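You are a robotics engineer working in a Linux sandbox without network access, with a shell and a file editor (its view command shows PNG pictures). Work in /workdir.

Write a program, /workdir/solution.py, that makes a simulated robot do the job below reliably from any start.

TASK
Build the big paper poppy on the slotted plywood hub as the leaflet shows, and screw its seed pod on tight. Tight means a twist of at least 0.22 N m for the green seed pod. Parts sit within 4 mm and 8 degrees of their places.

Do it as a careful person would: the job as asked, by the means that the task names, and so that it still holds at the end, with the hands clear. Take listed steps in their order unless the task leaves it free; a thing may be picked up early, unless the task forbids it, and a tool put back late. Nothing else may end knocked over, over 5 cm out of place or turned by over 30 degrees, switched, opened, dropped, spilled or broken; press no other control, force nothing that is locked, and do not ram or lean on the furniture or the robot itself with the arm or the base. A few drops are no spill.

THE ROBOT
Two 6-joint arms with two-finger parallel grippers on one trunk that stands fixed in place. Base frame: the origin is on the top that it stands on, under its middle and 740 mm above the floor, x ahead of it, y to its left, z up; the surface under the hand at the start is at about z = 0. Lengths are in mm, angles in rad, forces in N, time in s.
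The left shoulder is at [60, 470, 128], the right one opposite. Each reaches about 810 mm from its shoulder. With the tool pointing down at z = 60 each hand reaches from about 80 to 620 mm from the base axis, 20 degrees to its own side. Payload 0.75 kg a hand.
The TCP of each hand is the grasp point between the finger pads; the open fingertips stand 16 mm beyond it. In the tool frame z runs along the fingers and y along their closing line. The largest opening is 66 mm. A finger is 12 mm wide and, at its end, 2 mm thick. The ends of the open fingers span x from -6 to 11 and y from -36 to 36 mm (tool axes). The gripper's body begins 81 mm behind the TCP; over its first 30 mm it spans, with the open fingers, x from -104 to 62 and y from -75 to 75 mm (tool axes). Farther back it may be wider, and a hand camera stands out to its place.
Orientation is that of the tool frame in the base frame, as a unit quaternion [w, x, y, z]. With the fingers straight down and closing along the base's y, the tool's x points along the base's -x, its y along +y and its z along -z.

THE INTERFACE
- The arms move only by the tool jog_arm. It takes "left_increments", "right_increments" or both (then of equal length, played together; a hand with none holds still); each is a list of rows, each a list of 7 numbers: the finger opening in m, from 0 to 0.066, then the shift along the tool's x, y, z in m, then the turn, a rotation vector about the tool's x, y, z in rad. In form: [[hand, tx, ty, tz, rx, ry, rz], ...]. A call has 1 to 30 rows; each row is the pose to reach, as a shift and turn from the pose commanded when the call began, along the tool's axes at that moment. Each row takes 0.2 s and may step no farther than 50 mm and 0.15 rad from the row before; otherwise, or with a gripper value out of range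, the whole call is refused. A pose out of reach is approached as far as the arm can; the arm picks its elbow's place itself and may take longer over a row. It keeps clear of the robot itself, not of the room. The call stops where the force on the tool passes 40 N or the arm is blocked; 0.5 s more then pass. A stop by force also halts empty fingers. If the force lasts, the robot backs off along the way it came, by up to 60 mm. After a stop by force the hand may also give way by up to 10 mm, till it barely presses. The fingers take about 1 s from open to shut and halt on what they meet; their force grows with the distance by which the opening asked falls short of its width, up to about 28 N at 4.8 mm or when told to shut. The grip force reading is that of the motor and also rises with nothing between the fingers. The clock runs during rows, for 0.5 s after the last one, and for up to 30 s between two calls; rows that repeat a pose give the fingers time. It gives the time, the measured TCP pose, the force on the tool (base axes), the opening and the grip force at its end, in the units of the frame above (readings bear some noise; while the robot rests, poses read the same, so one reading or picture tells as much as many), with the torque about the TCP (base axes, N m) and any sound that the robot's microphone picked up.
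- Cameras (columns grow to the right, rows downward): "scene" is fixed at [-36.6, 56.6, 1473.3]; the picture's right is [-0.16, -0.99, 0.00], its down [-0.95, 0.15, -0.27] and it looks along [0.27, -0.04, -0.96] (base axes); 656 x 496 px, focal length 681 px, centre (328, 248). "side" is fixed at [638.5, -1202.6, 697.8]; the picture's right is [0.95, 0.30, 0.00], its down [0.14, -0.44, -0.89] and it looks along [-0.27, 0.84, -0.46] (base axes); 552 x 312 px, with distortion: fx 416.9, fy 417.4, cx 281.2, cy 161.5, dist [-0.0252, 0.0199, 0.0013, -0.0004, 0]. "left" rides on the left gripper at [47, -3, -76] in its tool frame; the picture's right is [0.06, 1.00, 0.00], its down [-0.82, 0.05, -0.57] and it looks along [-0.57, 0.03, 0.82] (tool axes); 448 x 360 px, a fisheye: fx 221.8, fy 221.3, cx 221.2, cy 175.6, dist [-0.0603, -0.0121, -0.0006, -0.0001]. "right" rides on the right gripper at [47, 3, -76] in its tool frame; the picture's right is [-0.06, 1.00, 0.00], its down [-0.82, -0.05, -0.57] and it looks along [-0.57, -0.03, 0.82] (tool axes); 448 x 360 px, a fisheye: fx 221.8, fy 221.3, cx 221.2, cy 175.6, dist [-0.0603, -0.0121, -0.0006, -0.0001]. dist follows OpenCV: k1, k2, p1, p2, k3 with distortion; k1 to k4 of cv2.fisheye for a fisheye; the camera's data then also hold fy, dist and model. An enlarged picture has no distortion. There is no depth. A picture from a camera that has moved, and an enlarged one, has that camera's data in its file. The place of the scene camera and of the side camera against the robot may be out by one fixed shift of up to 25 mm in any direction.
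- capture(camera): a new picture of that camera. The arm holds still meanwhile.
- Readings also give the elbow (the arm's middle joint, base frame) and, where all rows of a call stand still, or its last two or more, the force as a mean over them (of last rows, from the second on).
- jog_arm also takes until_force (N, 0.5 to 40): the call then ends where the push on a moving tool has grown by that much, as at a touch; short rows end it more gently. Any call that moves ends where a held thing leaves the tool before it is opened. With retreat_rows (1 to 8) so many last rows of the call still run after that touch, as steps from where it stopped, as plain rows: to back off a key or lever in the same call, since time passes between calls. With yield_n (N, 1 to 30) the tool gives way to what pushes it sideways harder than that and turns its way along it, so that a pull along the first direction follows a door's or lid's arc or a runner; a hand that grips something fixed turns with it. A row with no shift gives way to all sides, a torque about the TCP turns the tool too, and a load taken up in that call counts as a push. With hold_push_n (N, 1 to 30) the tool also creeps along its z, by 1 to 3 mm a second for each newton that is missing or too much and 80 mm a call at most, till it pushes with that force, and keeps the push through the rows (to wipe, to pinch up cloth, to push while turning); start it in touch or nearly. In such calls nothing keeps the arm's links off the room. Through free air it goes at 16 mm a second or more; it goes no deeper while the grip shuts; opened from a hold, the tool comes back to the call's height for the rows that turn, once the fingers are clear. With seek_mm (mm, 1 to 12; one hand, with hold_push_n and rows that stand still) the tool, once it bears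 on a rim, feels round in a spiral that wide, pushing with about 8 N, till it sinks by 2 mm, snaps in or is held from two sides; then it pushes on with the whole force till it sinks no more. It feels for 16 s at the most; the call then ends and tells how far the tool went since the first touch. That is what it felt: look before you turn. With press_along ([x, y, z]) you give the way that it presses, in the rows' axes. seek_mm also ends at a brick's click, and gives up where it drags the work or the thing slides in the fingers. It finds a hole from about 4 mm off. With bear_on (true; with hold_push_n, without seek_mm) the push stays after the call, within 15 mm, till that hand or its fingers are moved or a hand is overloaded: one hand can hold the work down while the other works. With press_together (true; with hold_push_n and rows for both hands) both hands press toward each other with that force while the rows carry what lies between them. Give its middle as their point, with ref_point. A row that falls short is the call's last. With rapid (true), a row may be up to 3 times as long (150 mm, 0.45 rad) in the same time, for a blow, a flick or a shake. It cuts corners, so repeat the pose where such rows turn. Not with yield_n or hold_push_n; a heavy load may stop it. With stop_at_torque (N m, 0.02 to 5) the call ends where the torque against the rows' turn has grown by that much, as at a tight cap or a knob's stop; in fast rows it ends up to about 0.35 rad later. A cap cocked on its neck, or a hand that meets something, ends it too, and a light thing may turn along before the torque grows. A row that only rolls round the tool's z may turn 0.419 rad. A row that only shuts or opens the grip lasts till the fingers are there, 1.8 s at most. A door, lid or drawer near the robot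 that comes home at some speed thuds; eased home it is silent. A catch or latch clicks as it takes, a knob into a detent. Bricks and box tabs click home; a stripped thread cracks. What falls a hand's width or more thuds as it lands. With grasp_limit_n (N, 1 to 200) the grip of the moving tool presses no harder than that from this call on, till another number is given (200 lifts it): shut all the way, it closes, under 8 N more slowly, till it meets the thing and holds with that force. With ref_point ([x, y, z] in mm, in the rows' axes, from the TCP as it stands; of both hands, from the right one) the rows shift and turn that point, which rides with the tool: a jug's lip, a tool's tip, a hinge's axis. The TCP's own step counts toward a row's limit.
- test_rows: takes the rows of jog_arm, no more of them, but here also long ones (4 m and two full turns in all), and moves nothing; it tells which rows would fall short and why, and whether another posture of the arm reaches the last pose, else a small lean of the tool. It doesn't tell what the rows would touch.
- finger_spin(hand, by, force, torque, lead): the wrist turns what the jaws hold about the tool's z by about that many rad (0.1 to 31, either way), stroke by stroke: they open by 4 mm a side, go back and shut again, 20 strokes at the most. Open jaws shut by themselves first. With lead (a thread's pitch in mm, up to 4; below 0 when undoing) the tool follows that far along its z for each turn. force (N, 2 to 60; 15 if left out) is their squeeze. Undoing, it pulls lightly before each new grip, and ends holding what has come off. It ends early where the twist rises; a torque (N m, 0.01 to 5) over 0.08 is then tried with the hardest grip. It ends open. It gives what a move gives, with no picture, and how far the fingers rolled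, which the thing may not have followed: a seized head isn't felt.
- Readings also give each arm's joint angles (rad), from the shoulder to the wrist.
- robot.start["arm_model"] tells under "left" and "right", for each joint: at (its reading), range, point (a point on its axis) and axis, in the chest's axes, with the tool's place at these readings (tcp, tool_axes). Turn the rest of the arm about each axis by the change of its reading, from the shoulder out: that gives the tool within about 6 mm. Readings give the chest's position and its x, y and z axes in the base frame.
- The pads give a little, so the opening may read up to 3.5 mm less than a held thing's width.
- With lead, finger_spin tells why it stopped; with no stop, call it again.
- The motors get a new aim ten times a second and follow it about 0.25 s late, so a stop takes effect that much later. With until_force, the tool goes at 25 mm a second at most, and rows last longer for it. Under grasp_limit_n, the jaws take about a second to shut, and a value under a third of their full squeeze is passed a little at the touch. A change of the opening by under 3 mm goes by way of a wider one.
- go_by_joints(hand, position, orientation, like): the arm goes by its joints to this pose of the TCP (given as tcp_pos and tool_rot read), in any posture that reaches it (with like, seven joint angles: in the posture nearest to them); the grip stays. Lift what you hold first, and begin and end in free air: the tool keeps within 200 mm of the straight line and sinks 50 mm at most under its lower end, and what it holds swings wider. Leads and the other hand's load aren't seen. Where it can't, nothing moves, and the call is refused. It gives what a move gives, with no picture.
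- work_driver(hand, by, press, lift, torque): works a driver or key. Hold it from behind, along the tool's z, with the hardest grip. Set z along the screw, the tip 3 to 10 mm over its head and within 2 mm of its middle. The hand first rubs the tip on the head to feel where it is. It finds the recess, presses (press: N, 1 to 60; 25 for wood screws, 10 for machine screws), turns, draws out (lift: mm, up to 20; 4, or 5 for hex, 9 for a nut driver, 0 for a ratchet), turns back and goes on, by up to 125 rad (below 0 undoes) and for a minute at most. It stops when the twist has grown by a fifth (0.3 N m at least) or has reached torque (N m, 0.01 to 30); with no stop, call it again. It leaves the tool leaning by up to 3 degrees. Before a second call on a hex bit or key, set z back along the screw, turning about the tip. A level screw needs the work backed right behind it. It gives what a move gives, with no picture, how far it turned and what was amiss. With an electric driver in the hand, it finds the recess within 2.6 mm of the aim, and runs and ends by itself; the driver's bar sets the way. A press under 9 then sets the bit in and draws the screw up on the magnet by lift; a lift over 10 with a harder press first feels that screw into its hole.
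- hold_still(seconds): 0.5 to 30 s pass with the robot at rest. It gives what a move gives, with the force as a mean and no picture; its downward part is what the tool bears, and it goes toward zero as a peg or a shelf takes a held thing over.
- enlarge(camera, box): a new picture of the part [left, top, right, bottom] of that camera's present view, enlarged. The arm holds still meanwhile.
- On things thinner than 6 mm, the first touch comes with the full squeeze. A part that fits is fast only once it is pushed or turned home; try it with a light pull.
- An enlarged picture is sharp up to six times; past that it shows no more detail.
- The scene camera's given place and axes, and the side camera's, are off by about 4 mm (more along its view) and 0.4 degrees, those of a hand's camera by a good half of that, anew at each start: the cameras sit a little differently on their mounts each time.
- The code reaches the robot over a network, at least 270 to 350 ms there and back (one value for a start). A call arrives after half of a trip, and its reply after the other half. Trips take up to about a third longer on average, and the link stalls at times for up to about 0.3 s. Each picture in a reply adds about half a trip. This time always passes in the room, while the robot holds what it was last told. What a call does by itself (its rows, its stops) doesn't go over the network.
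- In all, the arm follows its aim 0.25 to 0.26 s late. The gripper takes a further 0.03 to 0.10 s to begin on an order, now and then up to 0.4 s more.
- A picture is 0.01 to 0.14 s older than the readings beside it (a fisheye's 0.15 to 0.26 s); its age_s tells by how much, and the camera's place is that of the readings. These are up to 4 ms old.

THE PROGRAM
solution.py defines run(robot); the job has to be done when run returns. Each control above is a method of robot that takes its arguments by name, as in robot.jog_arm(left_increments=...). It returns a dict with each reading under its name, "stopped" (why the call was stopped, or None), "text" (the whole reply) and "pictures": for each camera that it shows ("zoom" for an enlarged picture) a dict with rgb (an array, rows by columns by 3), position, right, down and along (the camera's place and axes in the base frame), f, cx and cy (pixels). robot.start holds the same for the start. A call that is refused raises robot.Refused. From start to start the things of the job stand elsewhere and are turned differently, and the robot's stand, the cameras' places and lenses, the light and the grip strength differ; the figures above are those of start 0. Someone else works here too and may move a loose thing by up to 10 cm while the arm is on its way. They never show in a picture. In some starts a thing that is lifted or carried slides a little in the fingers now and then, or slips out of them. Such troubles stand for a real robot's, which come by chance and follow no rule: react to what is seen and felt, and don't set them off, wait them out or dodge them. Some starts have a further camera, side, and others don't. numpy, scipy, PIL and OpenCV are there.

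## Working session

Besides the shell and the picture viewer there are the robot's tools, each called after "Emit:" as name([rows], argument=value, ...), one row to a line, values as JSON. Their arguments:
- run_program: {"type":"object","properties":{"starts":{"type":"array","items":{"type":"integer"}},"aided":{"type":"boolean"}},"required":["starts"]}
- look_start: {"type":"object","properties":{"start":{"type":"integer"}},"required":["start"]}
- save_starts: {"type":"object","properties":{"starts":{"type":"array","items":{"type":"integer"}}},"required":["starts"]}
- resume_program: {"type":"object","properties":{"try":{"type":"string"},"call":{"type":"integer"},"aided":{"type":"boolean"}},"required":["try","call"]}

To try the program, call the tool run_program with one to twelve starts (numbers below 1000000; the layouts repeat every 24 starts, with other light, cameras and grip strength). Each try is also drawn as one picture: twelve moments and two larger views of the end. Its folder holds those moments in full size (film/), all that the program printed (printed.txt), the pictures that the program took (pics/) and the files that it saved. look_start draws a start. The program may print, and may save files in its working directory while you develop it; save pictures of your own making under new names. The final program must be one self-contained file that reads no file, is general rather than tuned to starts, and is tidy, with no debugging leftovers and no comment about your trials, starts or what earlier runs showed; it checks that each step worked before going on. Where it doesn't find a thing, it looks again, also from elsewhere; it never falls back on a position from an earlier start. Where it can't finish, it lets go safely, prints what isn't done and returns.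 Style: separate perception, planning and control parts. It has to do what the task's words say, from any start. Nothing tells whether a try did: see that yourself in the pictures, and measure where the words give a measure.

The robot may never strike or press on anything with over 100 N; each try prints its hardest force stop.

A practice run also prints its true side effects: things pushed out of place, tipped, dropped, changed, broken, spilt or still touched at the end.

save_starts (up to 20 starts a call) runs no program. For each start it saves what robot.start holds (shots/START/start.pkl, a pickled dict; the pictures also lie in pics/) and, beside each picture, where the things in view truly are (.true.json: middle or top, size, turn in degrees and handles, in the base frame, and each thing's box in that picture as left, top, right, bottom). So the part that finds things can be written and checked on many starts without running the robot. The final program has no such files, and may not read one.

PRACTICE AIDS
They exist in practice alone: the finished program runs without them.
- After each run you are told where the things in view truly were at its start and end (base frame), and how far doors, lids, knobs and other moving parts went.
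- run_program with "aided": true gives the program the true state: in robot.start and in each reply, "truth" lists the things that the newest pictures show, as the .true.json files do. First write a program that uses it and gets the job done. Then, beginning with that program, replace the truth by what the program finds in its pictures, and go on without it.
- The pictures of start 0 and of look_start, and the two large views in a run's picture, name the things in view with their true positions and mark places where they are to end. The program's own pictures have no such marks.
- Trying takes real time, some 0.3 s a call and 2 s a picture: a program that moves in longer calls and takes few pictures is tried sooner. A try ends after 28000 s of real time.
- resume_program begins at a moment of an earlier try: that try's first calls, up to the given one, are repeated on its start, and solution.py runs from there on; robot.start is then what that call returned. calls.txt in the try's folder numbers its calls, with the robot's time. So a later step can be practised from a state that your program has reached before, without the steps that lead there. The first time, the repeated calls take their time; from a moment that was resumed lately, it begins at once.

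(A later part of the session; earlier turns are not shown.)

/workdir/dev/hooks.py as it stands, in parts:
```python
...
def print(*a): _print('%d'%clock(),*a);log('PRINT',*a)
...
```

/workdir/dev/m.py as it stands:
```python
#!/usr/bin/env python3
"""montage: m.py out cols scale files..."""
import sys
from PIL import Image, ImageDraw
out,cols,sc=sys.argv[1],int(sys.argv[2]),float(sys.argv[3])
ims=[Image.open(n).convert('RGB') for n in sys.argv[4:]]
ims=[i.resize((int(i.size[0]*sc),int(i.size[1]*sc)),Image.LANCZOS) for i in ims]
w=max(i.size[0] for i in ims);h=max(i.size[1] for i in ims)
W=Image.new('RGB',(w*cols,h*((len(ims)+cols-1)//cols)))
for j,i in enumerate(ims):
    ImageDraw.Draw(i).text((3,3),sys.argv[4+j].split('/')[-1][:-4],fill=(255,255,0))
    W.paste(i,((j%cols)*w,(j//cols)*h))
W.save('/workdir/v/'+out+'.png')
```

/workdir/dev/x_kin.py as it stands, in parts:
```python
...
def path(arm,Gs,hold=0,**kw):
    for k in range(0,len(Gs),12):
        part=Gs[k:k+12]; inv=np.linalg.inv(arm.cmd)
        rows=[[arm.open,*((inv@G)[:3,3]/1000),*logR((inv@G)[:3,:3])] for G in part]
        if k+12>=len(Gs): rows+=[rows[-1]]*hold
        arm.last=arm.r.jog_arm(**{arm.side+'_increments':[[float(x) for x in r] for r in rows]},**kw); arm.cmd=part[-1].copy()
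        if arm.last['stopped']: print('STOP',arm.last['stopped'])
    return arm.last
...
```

Emit:
run_program(starts=[225,422,417,402,403,404,405,407,409,413,419,424])

```text
start 225: the program ran to its end; ended at 1486 s after 712 calls; force stops 0; side effects: none; picture: runs/052_start225/film.png
truly, at the start (base frame, mm): slotted plywood hub middle [379.0, -145.0, 30.0], turned 9.0 degrees; large red petal middle [120.0, 285.0, 8.0], turned -128.0 degrees; large red petal middle [635.0, 228.0, 8.0], turned -41.0 degrees; large red petal middle [238.0, 70.0, 12.0], turned 84.0 degrees; large red petal middle [450.0, 73.0, 36.0], turned 88.0 degrees; small orange petal middle [74.0, -240.0, 9.0], turned 81.0 degrees; small orange petal middle [436.0, -351.0, 53.0], turned -88.0 degrees; small orange petal middle [325.0, -616.0, 9.0], turned -93.0 degrees; small orange petal middle [522.0, -523.0, 9.0], turned -79.0 degrees; black stamen ring middle [221.0, -176.0, 6.0], turned 111.0 degrees; green seed pod middle [120.0, -1.0, 15.0], turned 79.0 degrees; large petal board middle [365.0, 96.0, 14.0], turned -92.0 degrees; small petal board middle [368.0, -372.0, 14.0], turned -88.0 degrees; leaflet middle [712.0, -230.0, 133.0], turned -88.0 degrees
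truly, at the end (base frame, mm): slotted plywood hub middle [389.0, -156.0, 30.0], turned 59.0 degrees; large red petal middle [334.0, -247.0, 30.0], turned -121.0 degrees; large red petal middle [480.0, -211.0, 30.0], turned -31.0 degrees; large red petal middle [443.0, -65.0, 30.0], turned 59.0 degrees; large red petal middle [298.0, -101.0, 30.0], turned 149.0 degrees; small orange petal middle [372.0, -86.0, 49.0], turned 104.0 degrees; small orange petal middle [406.0, -225.0, 49.0], turned -76.0 degrees; small orange petal middle [319.0, -173.0, 49.0], turned -166.0 degrees; small orange petal middle [458.0, -139.0, 49.0], turned 14.0 degrees; black stamen ring middle [389.0, -156.0, 44.0], turned -13.0 degrees; green seed pod middle [389.0, -156.0, 65.0], turned 131.0 degrees
Setback: the seed pod has moved.
Setback: the seed pod has moved.
The poppy is built, and its seed pod has borne a twist of 0.38 N m.

start 422: the program ran to its end; ended at 1162 s after 601 calls; force stops 0; side effects: none; picture: runs/052_start422/film.png
truly, at the start (base frame, mm): slotted plywood hub middle [300.0, -50.0, 30.0], turned -90.0 degrees; large red petal middle [250.0, 394.0, 8.0], turned 84.0 degrees; large red petal middle [408.0, 357.0, 8.0], turned -1.0 degrees; large red petal middle [217.0, 214.0, 36.0], turned 79.0 degrees; large red petal middle [385.0, 180.0, 36.0], turned 79.0 degrees; small orange petal middle [69.0, -198.0, 9.0], turned 24.0 degrees; small orange petal middle [481.0, -63.0, 9.0], turned 61.0 degrees; small orange petal middle [213.0, -400.0, 12.0], turned -30.0 degrees; small orange petal middle [464.0, -338.0, 9.0], turned -23.0 degrees; black stamen ring middle [177.0, -37.0, 6.0], turned -10.0 degrees; green seed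 pod middle [410.0, 33.0, 15.0], turned 74.0 degrees; large petal board middle [305.0, 215.0, 14.0], turned -101.0 degrees; small petal board middle [304.0, -304.0, 14.0], turned -90.0 degrees; leaflet middle [663.0, -78.0, 133.0], turned -89.0 degrees
truly, at the end (base frame, mm): slotted plywood hub middle [252.0, -44.0, 30.0], turned -115.0 degrees; large red petal middle [208.0, -140.0, 30.0], turned -115.0 degrees; large red petal middle [296.0, 53.0, 30.0], turned 65.0 degrees; large red petal middle [155.0, 0.0, 30.0], turned 155.0 degrees; large red petal middle [348.0, -88.0, 30.0], turned -25.0 degrees; small orange petal middle [276.0, -111.0, 49.0], turned -70.0 degrees; small orange petal middle [227.0, 23.0, 49.0], turned 110.0 degrees; small orange petal middle [319.0, -19.0, 49.0], turned 20.0 degrees; small orange petal middle [185.0, -68.0, 49.0], turned -160.0 degrees; black stamen ring middle [253.0, -44.0, 44.0], turned 172.0 degrees; green seed pod middle [252.0, -44.0, 65.0], turned -144.0 degrees
Setback: the stamen ring has moved.
The poppy is built, and its seed pod has borne a twist of 0.35 N m.

start 417: the program ran to its end; ended at 1111 s after 600 calls; force stops 0; side effects: none; picture: runs/052_start417/film.png
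truly, at the start (base frame, mm): slotted plywood hub middle [379.0, -145.0, 30.0], turned 9.0 degrees; large red petal middle [120.0, 285.0, 8.0], turned -128.0 degrees; large red petal middle [635.0, 228.0, 8.0], turned -41.0 degrees; large red petal middle [238.0, 70.0, 12.0], turned 84.0 degrees; large red petal middle [450.0, 73.0, 36.0], turned 88.0 degrees; small orange petal middle [74.0, -240.0, 9.0], turned 81.0 degrees; small orange petal middle [436.0, -350.0, 53.0], turned -88.0 degrees; small orange petal middle [325.0, -616.0, 9.0], turned -93.0 degrees; small orange petal middle [522.0, -522.0, 9.0], turned -79.0 degrees; black stamen ring middle [221.0, -175.0, 6.0], turned 111.0 degrees; green seed pod middle [120.0, -1.0, 15.0], turned 79.0 degrees; small petal board middle [368.0, -372.0, 14.0], turned -88.0 degrees; large petal board middle [365.0, 96.0, 14.0], turned -92.0 degrees; leaflet middle [712.0, -230.0, 133.0], turned -88.0 degrees
truly, at the end (base frame, mm): slotted plywood hub middle [402.0, -148.0, 30.0], turned 57.0 degrees; large red petal middle [344.0, -237.0, 30.0], turned -123.0 degrees; large red petal middle [491.0, -205.0, 30.0], turned -33.0 degrees; large red petal middle [459.0, -59.0, 30.0], turned 57.0 degrees; large red petal middle [313.0, -91.0, 30.0], turned 147.0 degrees; small orange petal middle [472.0, -133.0, 49.0], turned 12.0 degrees; small orange petal middle [417.0, -218.0, 49.0], turned -78.0 degrees; small orange petal middle [332.0, -163.0, 49.0], turned -168.0 degrees; small orange petal middle [387.0, -78.0, 49.0], turned 102.0 degrees; black stamen ring middle [402.0, -147.0, 44.0], turned 76.0 degrees; green seed pod middle [402.0, -148.0, 65.0], turned -28.0 degrees
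The poppy is built, and its seed pod has borne a twist of 0.45 N m.

start 402: the program ran to its end; ended at 1110 s after 602 calls; force stops 0; side effects: none; picture: runs/052_start402/film.png
truly, at the start (base frame, mm): slotted plywood hub middle [406.0, -93.0, 30.0], turned -50.0 degrees; large red petal middle [113.0, 307.0, 8.0], turned 93.0 degrees; large red petal middle [454.0, 343.0, 8.0], turned -38.0 degrees; large red petal middle [285.0, 94.0, 36.0], turned 90.0 degrees; large red petal middle [457.0, 94.0, 36.0], turned 90.0 degrees; small orange petal middle [179.0, -40.0, 9.0], turned 103.0 degrees; small orange petal middle [469.0, -419.0, 53.0], turned -100.0 degrees; small orange petal middle [120.0, -210.0, 9.0], turned -112.0 degrees; small orange petal middle [526.0, -538.0, 9.0], turned 87.0 degrees; black stamen ring middle [280.0, -251.0, 6.0], turned 1.0 degrees; green seed pod middle [427.0, -246.0, 15.0], turned -13.0 degrees; large petal board middle [371.0, 113.0, 14.0], turned -90.0 degrees; small petal board middle [398.0, -425.0, 14.0], turned -100.0 degrees; leaflet middle [655.0, -223.0, 133.0], turned -86.0 degrees
truly, at the end (base frame, mm): slotted plywood hub middle [240.0, -74.0, 30.0], turned -49.0 degrees; large red petal middle [310.0, -153.0, 30.0], turned -49.0 degrees; large red petal middle [161.0, -144.0, 30.0], turned -139.0 degrees; large red petal middle [170.0, 5.0, 30.0], turned 131.0 degrees; large red petal middle [319.0, -4.0, 30.0], turned 41.0 degrees; small orange petal middle [235.0, -146.0, 49.0], turned -94.0 degrees; small orange petal middle [169.0, -69.0, 49.0], turned 176.0 degrees; small orange petal middle [311.0, -79.0, 49.0], turned -4.0 degrees; small orange petal middle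 [245.0, -3.0, 49.0], turned 86.0 degrees; black stamen ring middle [240.0, -74.0, 44.0], turned -141.0 degrees; green seed pod middle [240.0, -74.0, 65.0], turned -167.0 degrees
The poppy is built, and its seed pod has borne a twist of 0.45 N m.

start 403: the program ran to its end; ended at 1089 s after 584 calls; force stops 0; side effects: none; picture: runs/052_start403/film.png
truly, at the start (base frame, mm): slotted plywood hub middle [424.0, 151.0, 30.0], turned 40.0 degrees; large red petal middle [264.0, 588.0, 8.0], turned 20.0 degrees; large red petal middle [546.0, 556.0, 8.0], turned 96.0 degrees; large red petal middle [250.0, 345.0, 36.0], turned 93.0 degrees; large red petal middle [422.0, 353.0, 36.0], turned 93.0 degrees; small orange petal middle [24.0, 132.0, 9.0], turned 175.0 degrees; small orange petal middle [440.0, -110.0, 9.0], turned -136.0 degrees; small orange petal middle [173.0, -286.0, 9.0], turned -18.0 degrees; small orange petal middle [445.0, -320.0, 9.0], turned 5.0 degrees; black stamen ring middle [233.0, 151.0, 6.0], turned -118.0 degrees; green seed pod middle [182.0, -15.0, 15.0], turned 124.0 degrees; large petal board middle [335.0, 368.0, 14.0], turned -87.0 degrees; small petal board middle [274.0, -163.0, 14.0], turned -101.0 degrees; leaflet middle [656.0, 112.0, 133.0], turned -89.0 degrees
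truly, at the end (base frame, mm): slotted plywood hub middle [254.0, 67.0, 30.0], turned 45.0 degrees; large red petal middle [328.0, -9.0, 30.0], turned -45.0 degrees; large red petal middle [179.0, 142.0, 30.0], turned 135.0 degrees; large red petal middle [329.0, 141.0, 30.0], turned 45.0 degrees; large red petal middle [178.0, -8.0, 30.0], turned -135.0 degrees; small orange petal middle [325.0, 66.0, 49.0], turned -1.0 degrees; small orange petal middle [253.0, -5.0, 49.0], turned -91.0 degrees; small orange petal middle [255.0, 138.0, 49.0], turned 90.0 degrees; small orange petal middle [182.0, 68.0, 49.0], turned 180.0 degrees; black stamen ring middle [254.0, 67.0, 44.0], turned -135.0 degrees; green seed pod middle [254.0, 67.0, 65.0], turned -30.0 degrees
The poppy is built, and its seed pod has borne a twist of 0.46 N m.

start 404: the program ran to its end; ended at 1263 s after 674 calls; force stops 0; side effects: none; picture: runs/052_start404/film.png
truly, at the start (base frame, mm): slotted plywood hub middle [328.0, 117.0, 30.0], turned 120.0 degrees; large red petal middle [328.0, 510.0, 10.0], turned -171.0 degrees; large red petal middle [525.0, 591.0, 8.0], turned -148.0 degrees; large red petal middle [106.0, 310.0, 8.0], turned 115.0 degrees; large red petal middle [484.0, 325.0, 36.0], turned 77.0 degrees; small orange petal middle [159.0, -99.0, 9.0], turned -102.0 degrees; small orange petal middle [494.0, -147.0, 9.0], turned -87.0 degrees; small orange petal middle [528.0, 10.0, 9.0], turned 28.0 degrees; small orange petal middle [449.0, -311.0, 9.0], turned -32.0 degrees; black stamen ring middle [137.0, 33.0, 6.0], turned 14.0 degrees; green seed pod middle [273.0, -288.0, 15.0], turned -102.0 degrees; small petal board middle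 [300.0, -108.0, 14.0], turned -84.0 degrees; large petal board middle [404.0, 362.0, 14.0], turned -103.0 degrees; leaflet middle [700.0, 62.0, 133.0], turned -91.0 degrees
truly, at the end (base frame, mm): slotted plywood hub middle [237.0, 71.0, 30.0], turned 152.0 degrees; large red petal middle [330.0, 22.0, 30.0], turned -28.0 degrees; large red petal middle [187.0, -22.0, 30.0], turned -118.0 degrees; large red petal middle [143.0, 121.0, 30.0], turned 152.0 degrees; large red petal middle [287.0, 165.0, 30.0], turned 62.0 degrees; small orange petal middle [305.0, 92.0, 49.0], turned 17.0 degrees; small orange petal middle [216.0, 140.0, 49.0], turned 107.0 degrees; small orange petal middle [257.0, 3.0, 49.0], turned -73.0 degrees; small orange petal middle [169.0, 51.0, 49.0], turned -163.0 degrees; black stamen ring middle [237.0, 72.0, 44.0], turned -104.0 degrees; green seed pod middle [237.0, 71.0, 65.0], turned 153.0 degrees
The poppy is built, and its seed pod has borne a twist of 0.35 N m.

start 405: the program ran to its end; ended at 1019 s after 556 calls; force stops 0; side effects: none; picture: runs/052_start405/film.png
truly, at the start (base frame, mm): slotted plywood hub middle [473.0, 34.0, 30.0], turned 93.0 degrees; large red petal middle [261.0, 488.0, 8.0], turned 163.0 degrees; large red petal middle [463.0, 405.0, 9.0], turned -43.0 degrees; large red petal middle [268.0, 247.0, 36.0], turned 84.0 degrees; large red petal middle [439.0, 228.0, 36.0], turned 84.0 degrees; small orange petal middle [28.0, -139.0, 9.0], turned 135.0 degrees; small orange petal middle [471.0, -186.0, 11.0], turned -134.0 degrees; small orange petal middle [259.0, -382.0, 9.0], turned 49.0 degrees; small orange petal middle [423.0, -346.0, 9.0], turned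 4.0 degrees; black stamen ring middle [272.0, 5.0, 6.0], turned -44.0 degrees; green seed pod middle [186.0, -16.0, 15.0], turned -68.0 degrees; large petal board middle [355.0, 256.0, 14.0], turned -96.0 degrees; small petal board middle [346.0, -184.0, 14.0], turned -99.0 degrees; leaflet middle [701.0, 95.0, 133.0], turned -94.0 degrees
truly, at the end (base frame, mm): slotted plywood hub middle [254.0, 38.0, 30.0], turned 60.0 degrees; large red petal middle [162.0, 90.0, 30.0], turned 150.0 degrees; large red petal middle [306.0, 130.0, 30.0], turned 60.0 degrees; large red petal middle [346.0, -14.0, 30.0], turned -30.0 degrees; large red petal middle [202.0, -54.0, 30.0], turned -120.0 degrees; small orange petal middle [323.0, 56.0, 49.0], turned 15.0 degrees; small orange petal middle [235.0, 107.0, 49.0], turned 105.0 degrees; small orange petal middle [273.0, -31.0, 49.0], turned -75.0 degrees; small orange petal middle [185.0, 19.0, 49.0], turned -165.0 degrees; black stamen ring middle [254.0, 37.0, 44.0], turned 127.0 degrees; green seed pod middle [254.0, 38.0, 65.0], turned 73.0 degrees
The poppy is built, and its seed pod has borne a twist of 0.46 N m.

start 407: the program ran to its end; ended at 1395 s after 742 calls; force stops 0; side effects: none; picture: runs/052_start407/film.png
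truly, at the start (base frame, mm): slotted plywood hub middle [394.0, 168.0, 30.0], turned -103.0 degrees; large red petal middle [297.0, 594.0, 8.0], turned 111.0 degrees; large red petal middle [508.0, 561.0, 8.0], turned 8.0 degrees; large red petal middle [223.0, 347.0, 36.0], turned 89.0 degrees; large red petal middle [395.0, 344.0, 36.0], turned 89.0 degrees; small orange petal middle [168.0, 28.0, 9.0], turned 0.0 degrees; small orange petal middle [423.0, -86.0, 53.0], turned -90.0 degrees; small orange petal middle [200.0, -286.0, 9.0], turned -12.0 degrees; small orange petal middle [510.0, -294.0, 9.0], turned -15.0 degrees; black stamen ring middle [233.0, 165.0, 6.0], turned -3.0 degrees; green seed pod middle [386.0, 40.0, 15.0], turned -83.0 degrees; small petal board middle [354.0, -104.0, 14.0], turned -90.0 degrees; large petal board middle [309.0, 364.0, 14.0], turned -91.0 degrees; leaflet middle [607.0, 148.0, 133.0], turned -94.0 degrees
truly, at the end (base frame, mm): slotted plywood hub middle [239.0, 91.0, 30.0], turned -87.0 degrees; large red petal middle [134.0, 87.0, 30.0], turned -177.0 degrees; large red petal middle [345.0, 96.0, 30.0], turned 3.0 degrees; large red petal middle [234.0, 197.0, 30.0], turned 93.0 degrees; large red petal middle [244.0, -14.0, 30.0], turned -87.0 degrees; small orange petal middle [287.0, 144.0, 49.0], turned 48.0 degrees; small orange petal middle [191.0, 39.0, 49.0], turned -132.0 degrees; small orange petal middle [187.0, 140.0, 49.0], turned 137.0 degrees; small orange petal middle [292.0, 43.0, 49.0], turned -43.0 degrees; black stamen ring middle [240.0, 92.0, 44.0], turned 177.0 degrees; green seed pod middle [239.0, 91.0, 65.0], turned 77.0 degrees
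Setback: the small petal can't be fitted as it sits in the fingers.
The poppy is built, and its seed pod has borne a twist of 0.31 N m.

start 409: the program ran to its end; ended at 1054 s after 552 calls; force stops 0; side effects: none; picture: runs/052_start409/film.png
truly, at the start (base frame, mm): slotted plywood hub middle [301.0, -71.0, 30.0], turned -94.0 degrees; large red petal middle [236.0, 356.0, 14.0], turned -69.0 degrees; large red petal middle [470.0, 410.0, 8.0], turned 18.0 degrees; large red petal middle [285.0, 194.0, 36.0], turned 90.0 degrees; large red petal middle [481.0, 105.0, 20.0], turned 151.0 degrees; small orange petal middle [229.0, -281.0, 15.0], turned -43.0 degrees; small orange petal middle [507.0, -54.0, 9.0], turned 113.0 degrees; small orange petal middle [285.0, -414.0, 53.0], turned -90.0 degrees; small orange petal middle [460.0, -476.0, 9.0], turned 41.0 degrees; black stamen ring middle [101.0, -31.0, 6.0], turned 11.0 degrees; green seed pod middle [140.0, -152.0, 15.0], turned -105.0 degrees; small petal board middle [354.0, -304.0, 14.0], turned -90.0 degrees; large petal board middle [371.0, 213.0, 14.0], turned -90.0 degrees; leaflet middle [702.0, -70.0, 133.0], turned -91.0 degrees
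truly, at the end (base frame, mm): slotted plywood hub middle [303.0, -8.0, 30.0], turned -123.0 degrees; large red petal middle [214.0, 50.0, 30.0], turned 147.0 degrees; large red petal middle [246.0, -97.0, 30.0], turned -123.0 degrees; large red petal middle [393.0, -65.0, 30.0], turned -33.0 degrees; large red petal middle [360.0, 82.0, 30.0], turned 57.0 degrees; small orange petal middle [318.0, -78.0, 49.0], turned -78.0 degrees; small orange petal middle [373.0, 7.0, 49.0], turned 12.0 degrees; small orange petal middle [288.0, 62.0, 49.0], turned 102.0 degrees; small orange petal middle [233.0, -22.0, 49.0], turned -168.0 degrees; black stamen ring middle [304.0, -8.0, 44.0], turned -145.0 degrees; green seed pod middle [303.0, -8.0, 65.0], turned 26.0 degrees
The poppy is built, and its seed pod has borne a twist of 0.51 N m.

start 413: the program ran to its end; ended at 1055 s after 564 calls; force stops 0; side effects: none; picture: runs/052_start413/film.png
truly, at the start (base frame, mm): slotted plywood hub middle [468.0, -26.0, 30.0], turned -11.0 degrees; large red petal middle [255.0, 377.0, 8.0], turned 108.0 degrees; large red petal middle [455.0, 413.0, 8.0], turned 55.0 degrees; large red petal middle [150.0, 183.0, 8.0], turned -139.0 degrees; large red petal middle [457.0, 194.0, 36.0], turned 90.0 degrees; small orange petal middle [96.0, -247.0, 9.0], turned -67.0 degrees; small orange petal middle [451.0, -210.0, 24.0], turned -109.0 degrees; small orange petal middle [272.0, -473.0, 9.0], turned 45.0 degrees; small orange petal middle [413.0, -510.0, 9.0], turned -82.0 degrees; black stamen ring middle [178.0, 11.0, 6.0], turned 108.0 degrees; green seed pod middle [295.0, 7.0, 15.0], turned -52.0 degrees; large petal board middle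 [371.0, 213.0, 14.0], turned -90.0 degrees; small petal board middle [367.0, -299.0, 14.0], turned -90.0 degrees; leaflet middle [683.0, 39.0, 133.0], turned -91.0 degrees
truly, at the end (base frame, mm): slotted plywood hub middle [247.0, -41.0, 30.0], turned -18.0 degrees; large red petal middle [146.0, -9.0, 30.0], turned 162.0 degrees; large red petal middle [215.0, -142.0, 30.0], turned -108.0 degrees; large red petal middle [279.0, 60.0, 30.0], turned 72.0 degrees; large red petal middle [348.0, -73.0, 30.0], turned -18.0 degrees; small orange petal middle [214.0, 23.0, 49.0], turned 117.0 degrees; small orange petal middle [311.0, -8.0, 49.0], turned 27.0 degrees; small orange petal middle [183.0, -73.0, 49.0], turned -153.0 degrees; small orange petal middle [280.0, -104.0, 49.0], turned -63.0 degrees; black stamen ring middle [248.0, -41.0, 44.0], turned -88.0 degrees; green seed pod middle [247.0, -41.0, 65.0], turned 99.0 degrees
The poppy is built, and its seed pod has borne a twist of 0.40 N m.

start 419: the program ran to its end; ended at 1302 s after 690 calls; force stops 0; side effects: none; picture: runs/052_start419/film.png
truly, at the start (base frame, mm): slotted plywood hub middle [474.0, 87.0, 30.0], turned -78.0 degrees; large red petal middle [191.0, 617.0, 8.0], turned 83.0 degrees; large red petal middle [525.0, 617.0, 8.0], turned 92.0 degrees; large red petal middle [203.0, 296.0, 36.0], turned 104.0 degrees; large red petal middle [477.0, 304.0, 8.0], turned -3.0 degrees; small orange petal middle [266.0, -65.0, 19.0], turned -5.0 degrees; small orange petal middle [423.0, -86.0, 53.0], turned -90.0 degrees; small orange petal middle [269.0, -270.0, 9.0], turned -95.0 degrees; small orange petal middle [431.0, -326.0, 9.0], turned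 -26.0 degrees; black stamen ring middle [215.0, 120.0, 6.0], turned -124.0 degrees; green seed pod middle [106.0, -27.0, 15.0], turned 116.0 degrees; small petal board middle [354.0, -104.0, 14.0], turned -90.0 degrees; large petal board middle [282.0, 335.0, 14.0], turned -76.0 degrees; leaflet middle [709.0, 170.0, 133.0], turned -89.0 degrees
truly, at the end (base frame, mm): slotted plywood hub middle [437.0, 119.0, 30.0], turned -47.0 degrees; large red petal middle [365.0, 196.0, 30.0], turned 133.0 degrees; large red petal middle [510.0, 42.0, 30.0], turned -47.0 degrees; large red petal middle [360.0, 47.0, 30.0], turned -137.0 degrees; large red petal middle [515.0, 191.0, 30.0], turned 43.0 degrees; small orange petal middle [435.0, 47.0, 49.0], turned -92.0 degrees; small orange petal middle [509.0, 116.0, 49.0], turned -2.0 degrees; small orange petal middle [366.0, 121.0, 49.0], turned 178.0 degrees; small orange petal middle [440.0, 190.0, 49.0], turned 88.0 degrees; black stamen ring middle [438.0, 118.0, 44.0], turned 107.0 degrees; green seed pod middle [437.0, 119.0, 65.0], turned -34.0 degrees
Setback: something has slipped in the left hand.
Setback: the fingers missed the stamen ring.
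The poppy is built, and its seed pod has borne a twist of 0.41 N m.

start 424: the program ran to its end; ended at 1058 s after 564 calls; force stops 0; side effects: none; picture: runs/052_start424/film.png
truly, at the start (base frame, mm): slotted plywood hub middle [141.0, 108.0, 30.0], turned 1.0 degrees; large red petal middle [204.0, 603.0, 8.0], turned 80.0 degrees; large red petal middle [407.0, 490.0, 36.0], turned 90.0 degrees; large red petal middle [46.0, 305.0, 8.0], turned -122.0 degrees; large red petal middle [434.0, 301.0, 21.0], turned 159.0 degrees; small orange petal middle [117.0, -158.0, 9.0], turned -167.0 degrees; small orange petal middle [473.0, 85.0, 9.0], turned 94.0 degrees; small orange petal middle [170.0, -327.0, 9.0], turned 12.0 degrees; small orange petal middle [483.0, -290.0, 9.0], turned -5.0 degrees; black stamen ring middle [138.0, -40.0, 6.0], turned 103.0 degrees; green seed pod middle [307.0, 108.0, 15.0], turned -170.0 degrees; large petal board middle [321.0, 363.0, 14.0], turned -90.0 degrees; notebook middle [640.0, -470.0, 7.0], turned -82.0 degrees; small petal board middle [304.0, -154.0, 14.0], turned -90.0 degrees
truly, at the end (base frame, mm): slotted plywood hub middle [257.0, 49.0, 30.0], turned 51.0 degrees; large red petal middle [174.0, 116.0, 30.0], turned 141.0 degrees; large red petal middle [190.0, -33.0, 30.0], turned -129.0 degrees; large red petal middle [323.0, 132.0, 30.0], turned 51.0 degrees; large red petal middle [339.0, -17.0, 30.0], turned -39.0 degrees; small orange petal middle [185.0, 42.0, 49.0], turned -174.0 degrees; small orange petal middle [328.0, 57.0, 49.0], turned 6.0 degrees; small orange petal middle [264.0, -22.0, 49.0], turned -84.0 degrees; small orange petal middle [249.0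, 121.0, 49.0], turned 96.0 degrees; black stamen ring middle [256.0, 50.0, 44.0], turned -27.0 degrees; green seed pod middle [257.0, 49.0, 65.0], turned 47.0 degrees
The poppy is built, and its seed pod has borne a twist of 0.37 N m.
```

```bash
cd /workdir; cmp solution.py dev/final_051.py && echo same; ls runs/052_start419 runs/052_start419/film; cat runs/052_start*/printed.txt | sort | uniq -c
```

```text
same
runs/052_start419:
calls.txt
film
film.png
pics
printed.txt
solution.py

runs/052_start419/film:
00_0s.png
01_65s.png
02_110s.png
03_189s.png
04_278s.png
05_412s.png
06_581s.png
07_682s.png
08_785s.png
09_926s.png
10_1067s.png
11_1302s.png
      1 Setback: something has slipped in the left hand.
      1 Setback: the fingers missed the stamen ring.
      2 Setback: the seed pod has moved.
      1 Setback: the small petal can't be fitted as it sits in the fingers.
      1 Setback: the stamen ring has moved.
      1 The poppy is built, and its seed pod has borne a twist of 0.31 N m.
      2 The poppy is built, and its seed pod has borne a twist of 0.35 N m.
      1 The poppy is built, and its seed pod has borne a twist of 0.37 N m.
      1 The poppy is built, and its seed pod has borne a twist of 0.38 N m.
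      1 The poppy is built, and its seed pod has borne a twist of 0.40 N m.
      1 The poppy is built, and its seed pod has borne a twist of 0.41 N m.
      2 The poppy is built, and its seed pod has borne a twist of 0.45 N m.
      2 The poppy is built, and its seed pod has borne a twist of 0.46 N m.
      1 The poppy is built, and its seed pod has borne a twist of 0.51 N m.
```

View /workdir/runs/052_start419/film.png

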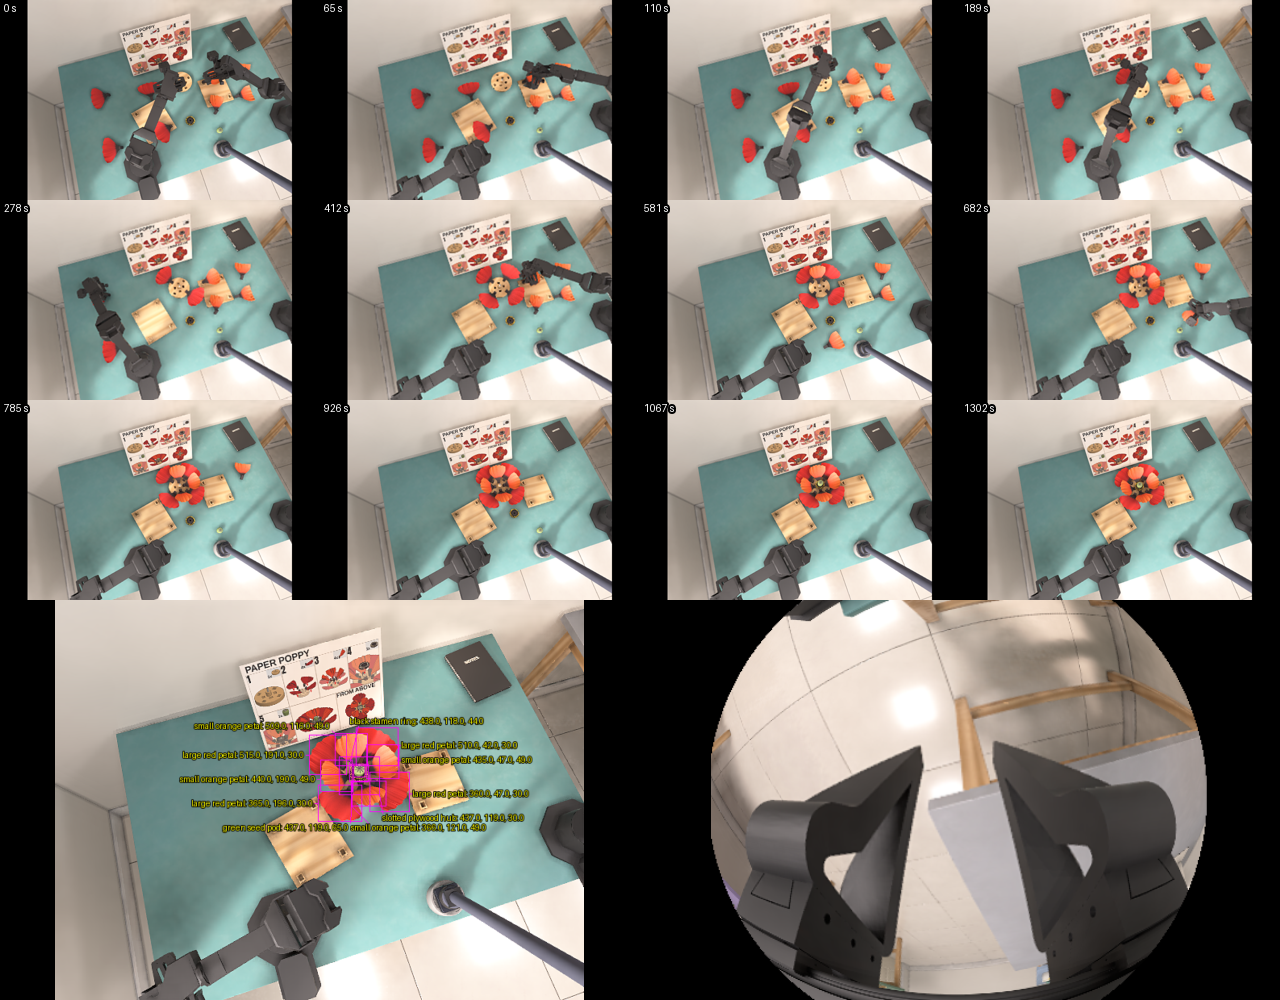

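View /workdir/runs/052_start407/film.png

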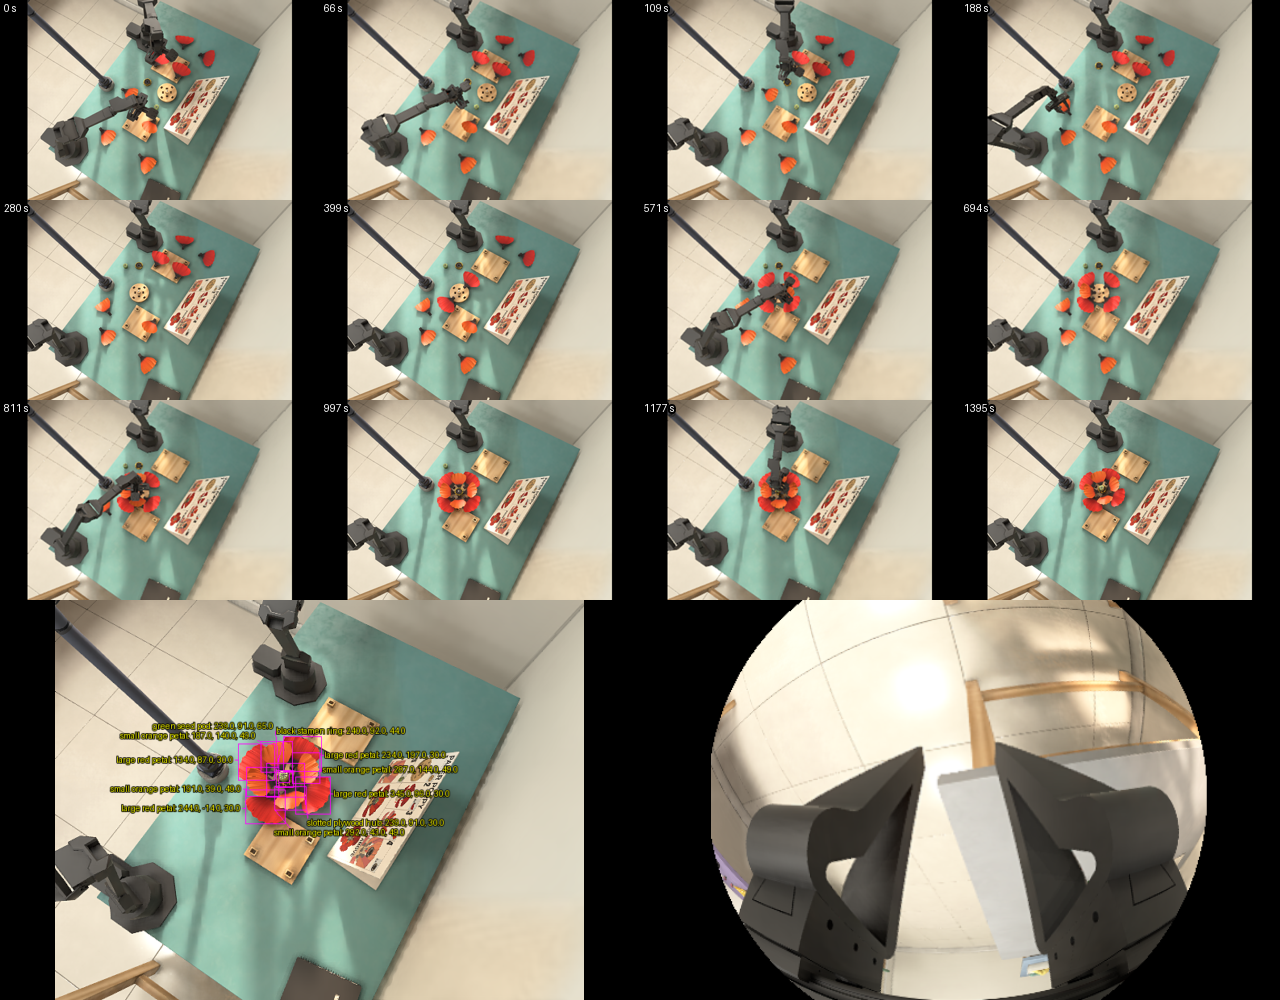

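```bash
cd /workdir/runs; head -5 052_start419/calls.txt | cut -c1-250; for d in 052_start*; do echo "== $d"; grep -i -n -E "thud|slip|left the|crack|fell|blocked|leaves" $d/calls.txt | cut -c1-260 | head -5; done; echo; grep -n "slipped" -B6 -A3 ../solution.py | head -50; cut -d' ' -f3- 052_start419/calls.txt | sed 's/[-0-9.]\+/N/g' | cut -c1-110 | sort | uniq -c | sort -rn | head -20
```

```text
1 1.0 s go_by_joints
2 2.1 s go_by_joints
3 8.0 s jog_arm
4 9.0 s go_by_joints
5 16.0 s jog_arm
== 052_start225
== 052_start402
== 052_start403
== 052_start404
== 052_start405
== 052_start407
== 052_start409
== 052_start413
== 052_start417
== 052_start419
== 052_start422
== 052_start424

2056-            stopped = self.jog(rows[:count], **options)
2057-            if stopped:
2058-                self.relax()
2059-                raise Setback(f"the {self.side} arm stopped: {stopped}")
2060-            self.command, commands = commands[count - 1], commands[count:]
2061-        if self.holding is not None and not self.keeps_hold():
2062:            raise Setback(f"something has slipped in the {self.side} hand")
2063-
2064-    def follow(self, targets, learn=True, **options):
2065-        """Lead the joints through the given readings."""
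    453 s jog_arm
    117 s enlarge
     76 s capture
     43 s go_by_joints
      1 s test_rows
```

```bash
cd /workdir/runs/052_start419; ls pics | grep png | wc -l; ls pics | grep png | tail -70 | tr '\n' ' '; awk '$2>915 && $2<1075' calls.txt | tr '\n' ';' | cut -c1-3000
```

```text
197
418_zoom.png 420_zoom.png 429_zoom.png 430_left.png 431_zoom.png 432_zoom.png 433_left.png 441_zoom.png 442_left.png 446_zoom.png 447_left.png 453_zoom.png 454_left.png 460_zoom.png 461_left.png 466_scene.png 468_zoom.png 470_zoom.png 477_zoom.png 478_right.png 479_zoom.png 489_scene.png 492_zoom.png 494_zoom.png 502_zoom.png 503_left.png 504_zoom.png 505_zoom.png 506_left.png 513_zoom.png 514_left.png 522_zoom.png 523_left.png 526_scene.png 528_zoom.png 530_zoom.png 539_scene.png 542_zoom.png 544_zoom.png 554_zoom.png 555_zoom.png 562_zoom.png 563_left.png 570_zoom.png 571_left.png 574_zoom.png 575_left.png 581_zoom.png 582_left.png 585_scene.png 588_zoom.png 590_zoom.png 598_zoom.png 599_zoom.png 606_zoom.png 610_zoom.png 611_left.png 616_scene.png 618_zoom.png 619_left.png 621_zoom.png 638_zoom.png 650_zoom.png 662_zoom.png 674_zoom.png 686_zoom.png 696_zoom.png 708_zoom.png 722_zoom.png 736_zoom.png 491 915.3 s jog_arm;492 917.3 s jog_arm;493 924.2 s jog_arm;494 925.3 s go_by_joints;495 925.6 s capture;496 932.3 s jog_arm;497 936.0 s jog_arm;498 936.3 s enlarge;499 938.5 s jog_arm;500 938.8 s enlarge;501 940.1 s jog_arm;502 942.1 s jog_arm;503 944.1 s jog_arm;504 946.2 s jog_arm;505 947.6 s jog_arm;506 949.3 s jog_arm;507 951.1 s jog_arm;508 957.2 s jog_arm;509 959.2 s jog_arm;510 959.6 s enlarge;511 960.1 s enlarge;512 961.7 s jog_arm;513 963.7 s jog_arm;514 965.7 s jog_arm;515 967.8 s jog_arm;516 969.8 s jog_arm;517 971.9 s jog_arm;518 972.2 s enlarge;519 972.7 s capture;520 975.1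 s jog_arm;521 977.2 s jog_arm;522 979.2 s jog_arm;523 981.2 s jog_arm;524 983.3 s jog_arm;525 983.6 s enlarge;526 984.1 s capture;527 986.6 s jog_arm;528 988.6 s jog_arm;529 988.9 s enlarge;530 989.4 s capture;531 991.7 s jog_arm;532 993.6 s jog_arm;533 995.0 s jog_arm;534 996.3 s jog_arm;535 998.3 s jog_arm;536 998.6 s enlarge;537 999.1 s capture;538 1006.1 s jog_arm;539 1007.2 s go_by_joints;540 1007.5 s capture;541 1015.7 s jog_arm;542 1018.1 s jog_arm;543 1018.5 s enlarge;544 1020.6 s jog_arm;545 1021.0 s enlarge;546 1022.2 s jog_arm;547 1024.2 s jog_arm;548 1026.5 s jog_arm;549 1028.3 s jog_arm;550 1029.9 s jog_arm;551 1032.0 s jog_arm;552 1037.3 s jog_arm;553 1037.6 s enlarge;554 1038.1 s enlarge;555 1039.5 s jog_arm;556 1041.5 s jog_arm;557 1043.6 s jog_arm;558 1045.6 s jog_arm;559 1047.7 s jog_arm;560 1049.8 s jog_arm;561 1050.1 s enlarge;562 1052.1 s jog_arm;563 1053.6 s jog_arm;564 1055.6 s jog_arm;565 1055.9 s enlarge;566 1056.4 s capture;567 1063.2 s jog_arm;568 1065.3 s jog_arm;569 1066.4 s go_by_joints;570 1066.7 s capture;571 1073.4 s jog_arm;572 1073.7 s enlarge;573 1074.2 s capture;
```

```bash
cd /workdir; python3 - <<'E'
import glob,os
from PIL import Image,ImageDraw
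fs=sorted(glob.glob('runs/052_start419/pics/*_scene.png'))
print([os.path.basename(f) for f in fs])
W,H=330,270
im=Image.new('RGB',(W*5,H*((len(fs)+4)//5)))
for i,f in enumerate(fs):
    t=Image.open(f).convert('RGB').crop((90,110,530,470)).resize((W,H));ImageDraw.Draw(t).text((3,3),os.path.basename(f),fill='yellow');im.paste(t,(i%5*W,i//5*H))
im.save('v/s419.png')
E
```

```text
['000_scene.png', '010_scene.png', '051_scene.png', '052_scene.png', '053_scene.png', '078_scene.png', '118_scene.png', '161_scene.png', '212_scene.png', '250_scene.png', '279_scene.png', '325_scene.png', '350_scene.png', '391_scene.png', '415_scene.png', '466_scene.png', '489_scene.png', '526_scene.png', '539_scene.png', '585_scene.png', '616_scene.png']
```

View /workdir/v/s419.png

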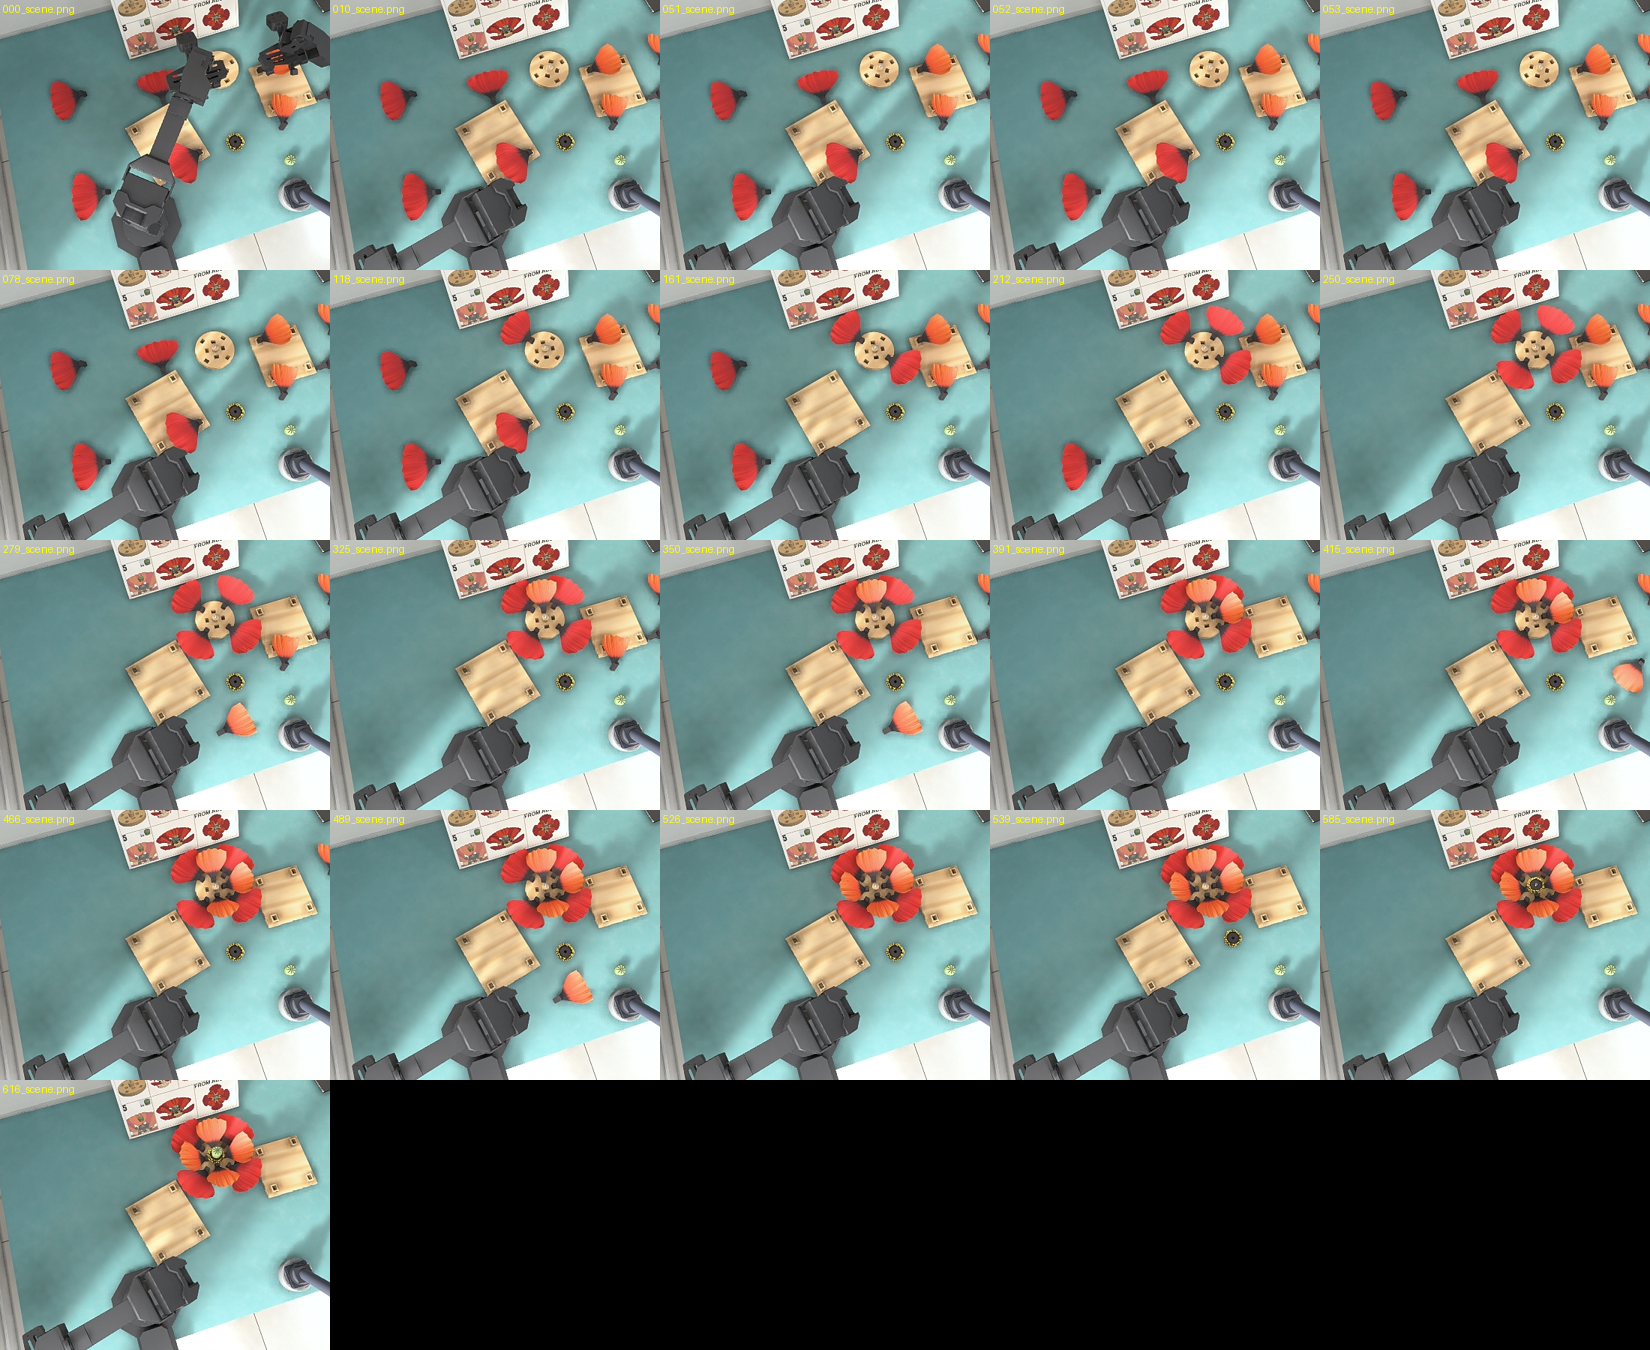

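```bash
cd /workdir; fs=$(ls runs/052_start419/pics/*.png | awk -F/ '{n=substr($NF,1,3)+0; if((n>53&&n<78)||(n>526&&n<539))print}'); echo $fs; python3 dev/m.py slip 4 0.6 $fs; sed -n 52,82p runs/052_start419/calls.txt | tr '\n' ';'
```

```text
runs/052_start419/pics/056_zoom.png runs/052_start419/pics/057_left.png runs/052_start419/pics/059_zoom.png runs/052_start419/pics/060_left.png runs/052_start419/pics/528_zoom.png runs/052_start419/pics/530_zoom.png
52 121.5 s jog_arm;53 123.6 s jog_arm;54 125.3 s jog_arm;55 126.8 s jog_arm;56 128.9 s jog_arm;57 130.9 s jog_arm;58 132.4 s jog_arm;59 134.4 s jog_arm;60 140.5 s jog_arm;61 141.5 s go_by_joints;62 141.9 s capture;63 148.2 s jog_arm;64 148.6 s enlarge;65 151.2 s jog_arm;66 151.6 s enlarge;67 153.3 s jog_arm;68 155.5 s jog_arm;69 157.5 s jog_arm;70 159.2 s jog_arm;71 160.7 s jog_arm;72 162.8 s jog_arm;73 164.8 s jog_arm;74 165.2 s enlarge;75 165.7 s capture;76 166.3 s enlarge;77 166.8 s enlarge;78 167.3 s capture;79 168.6 s jog_arm;80 170.7 s jog_arm;81 172.7 s jog_arm;82 174.8 s jog_arm;
```

View /workdir/v/slip.png

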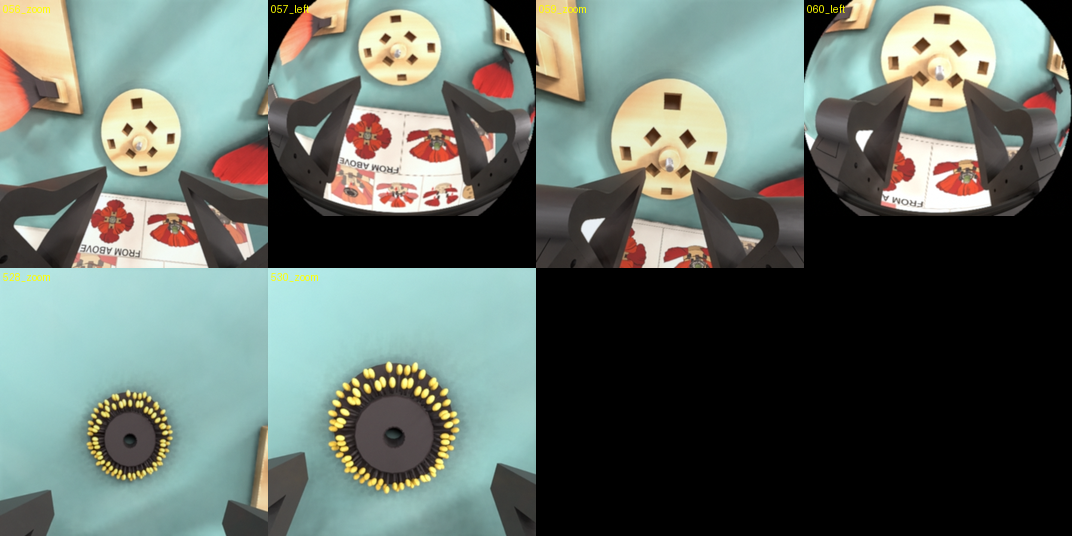

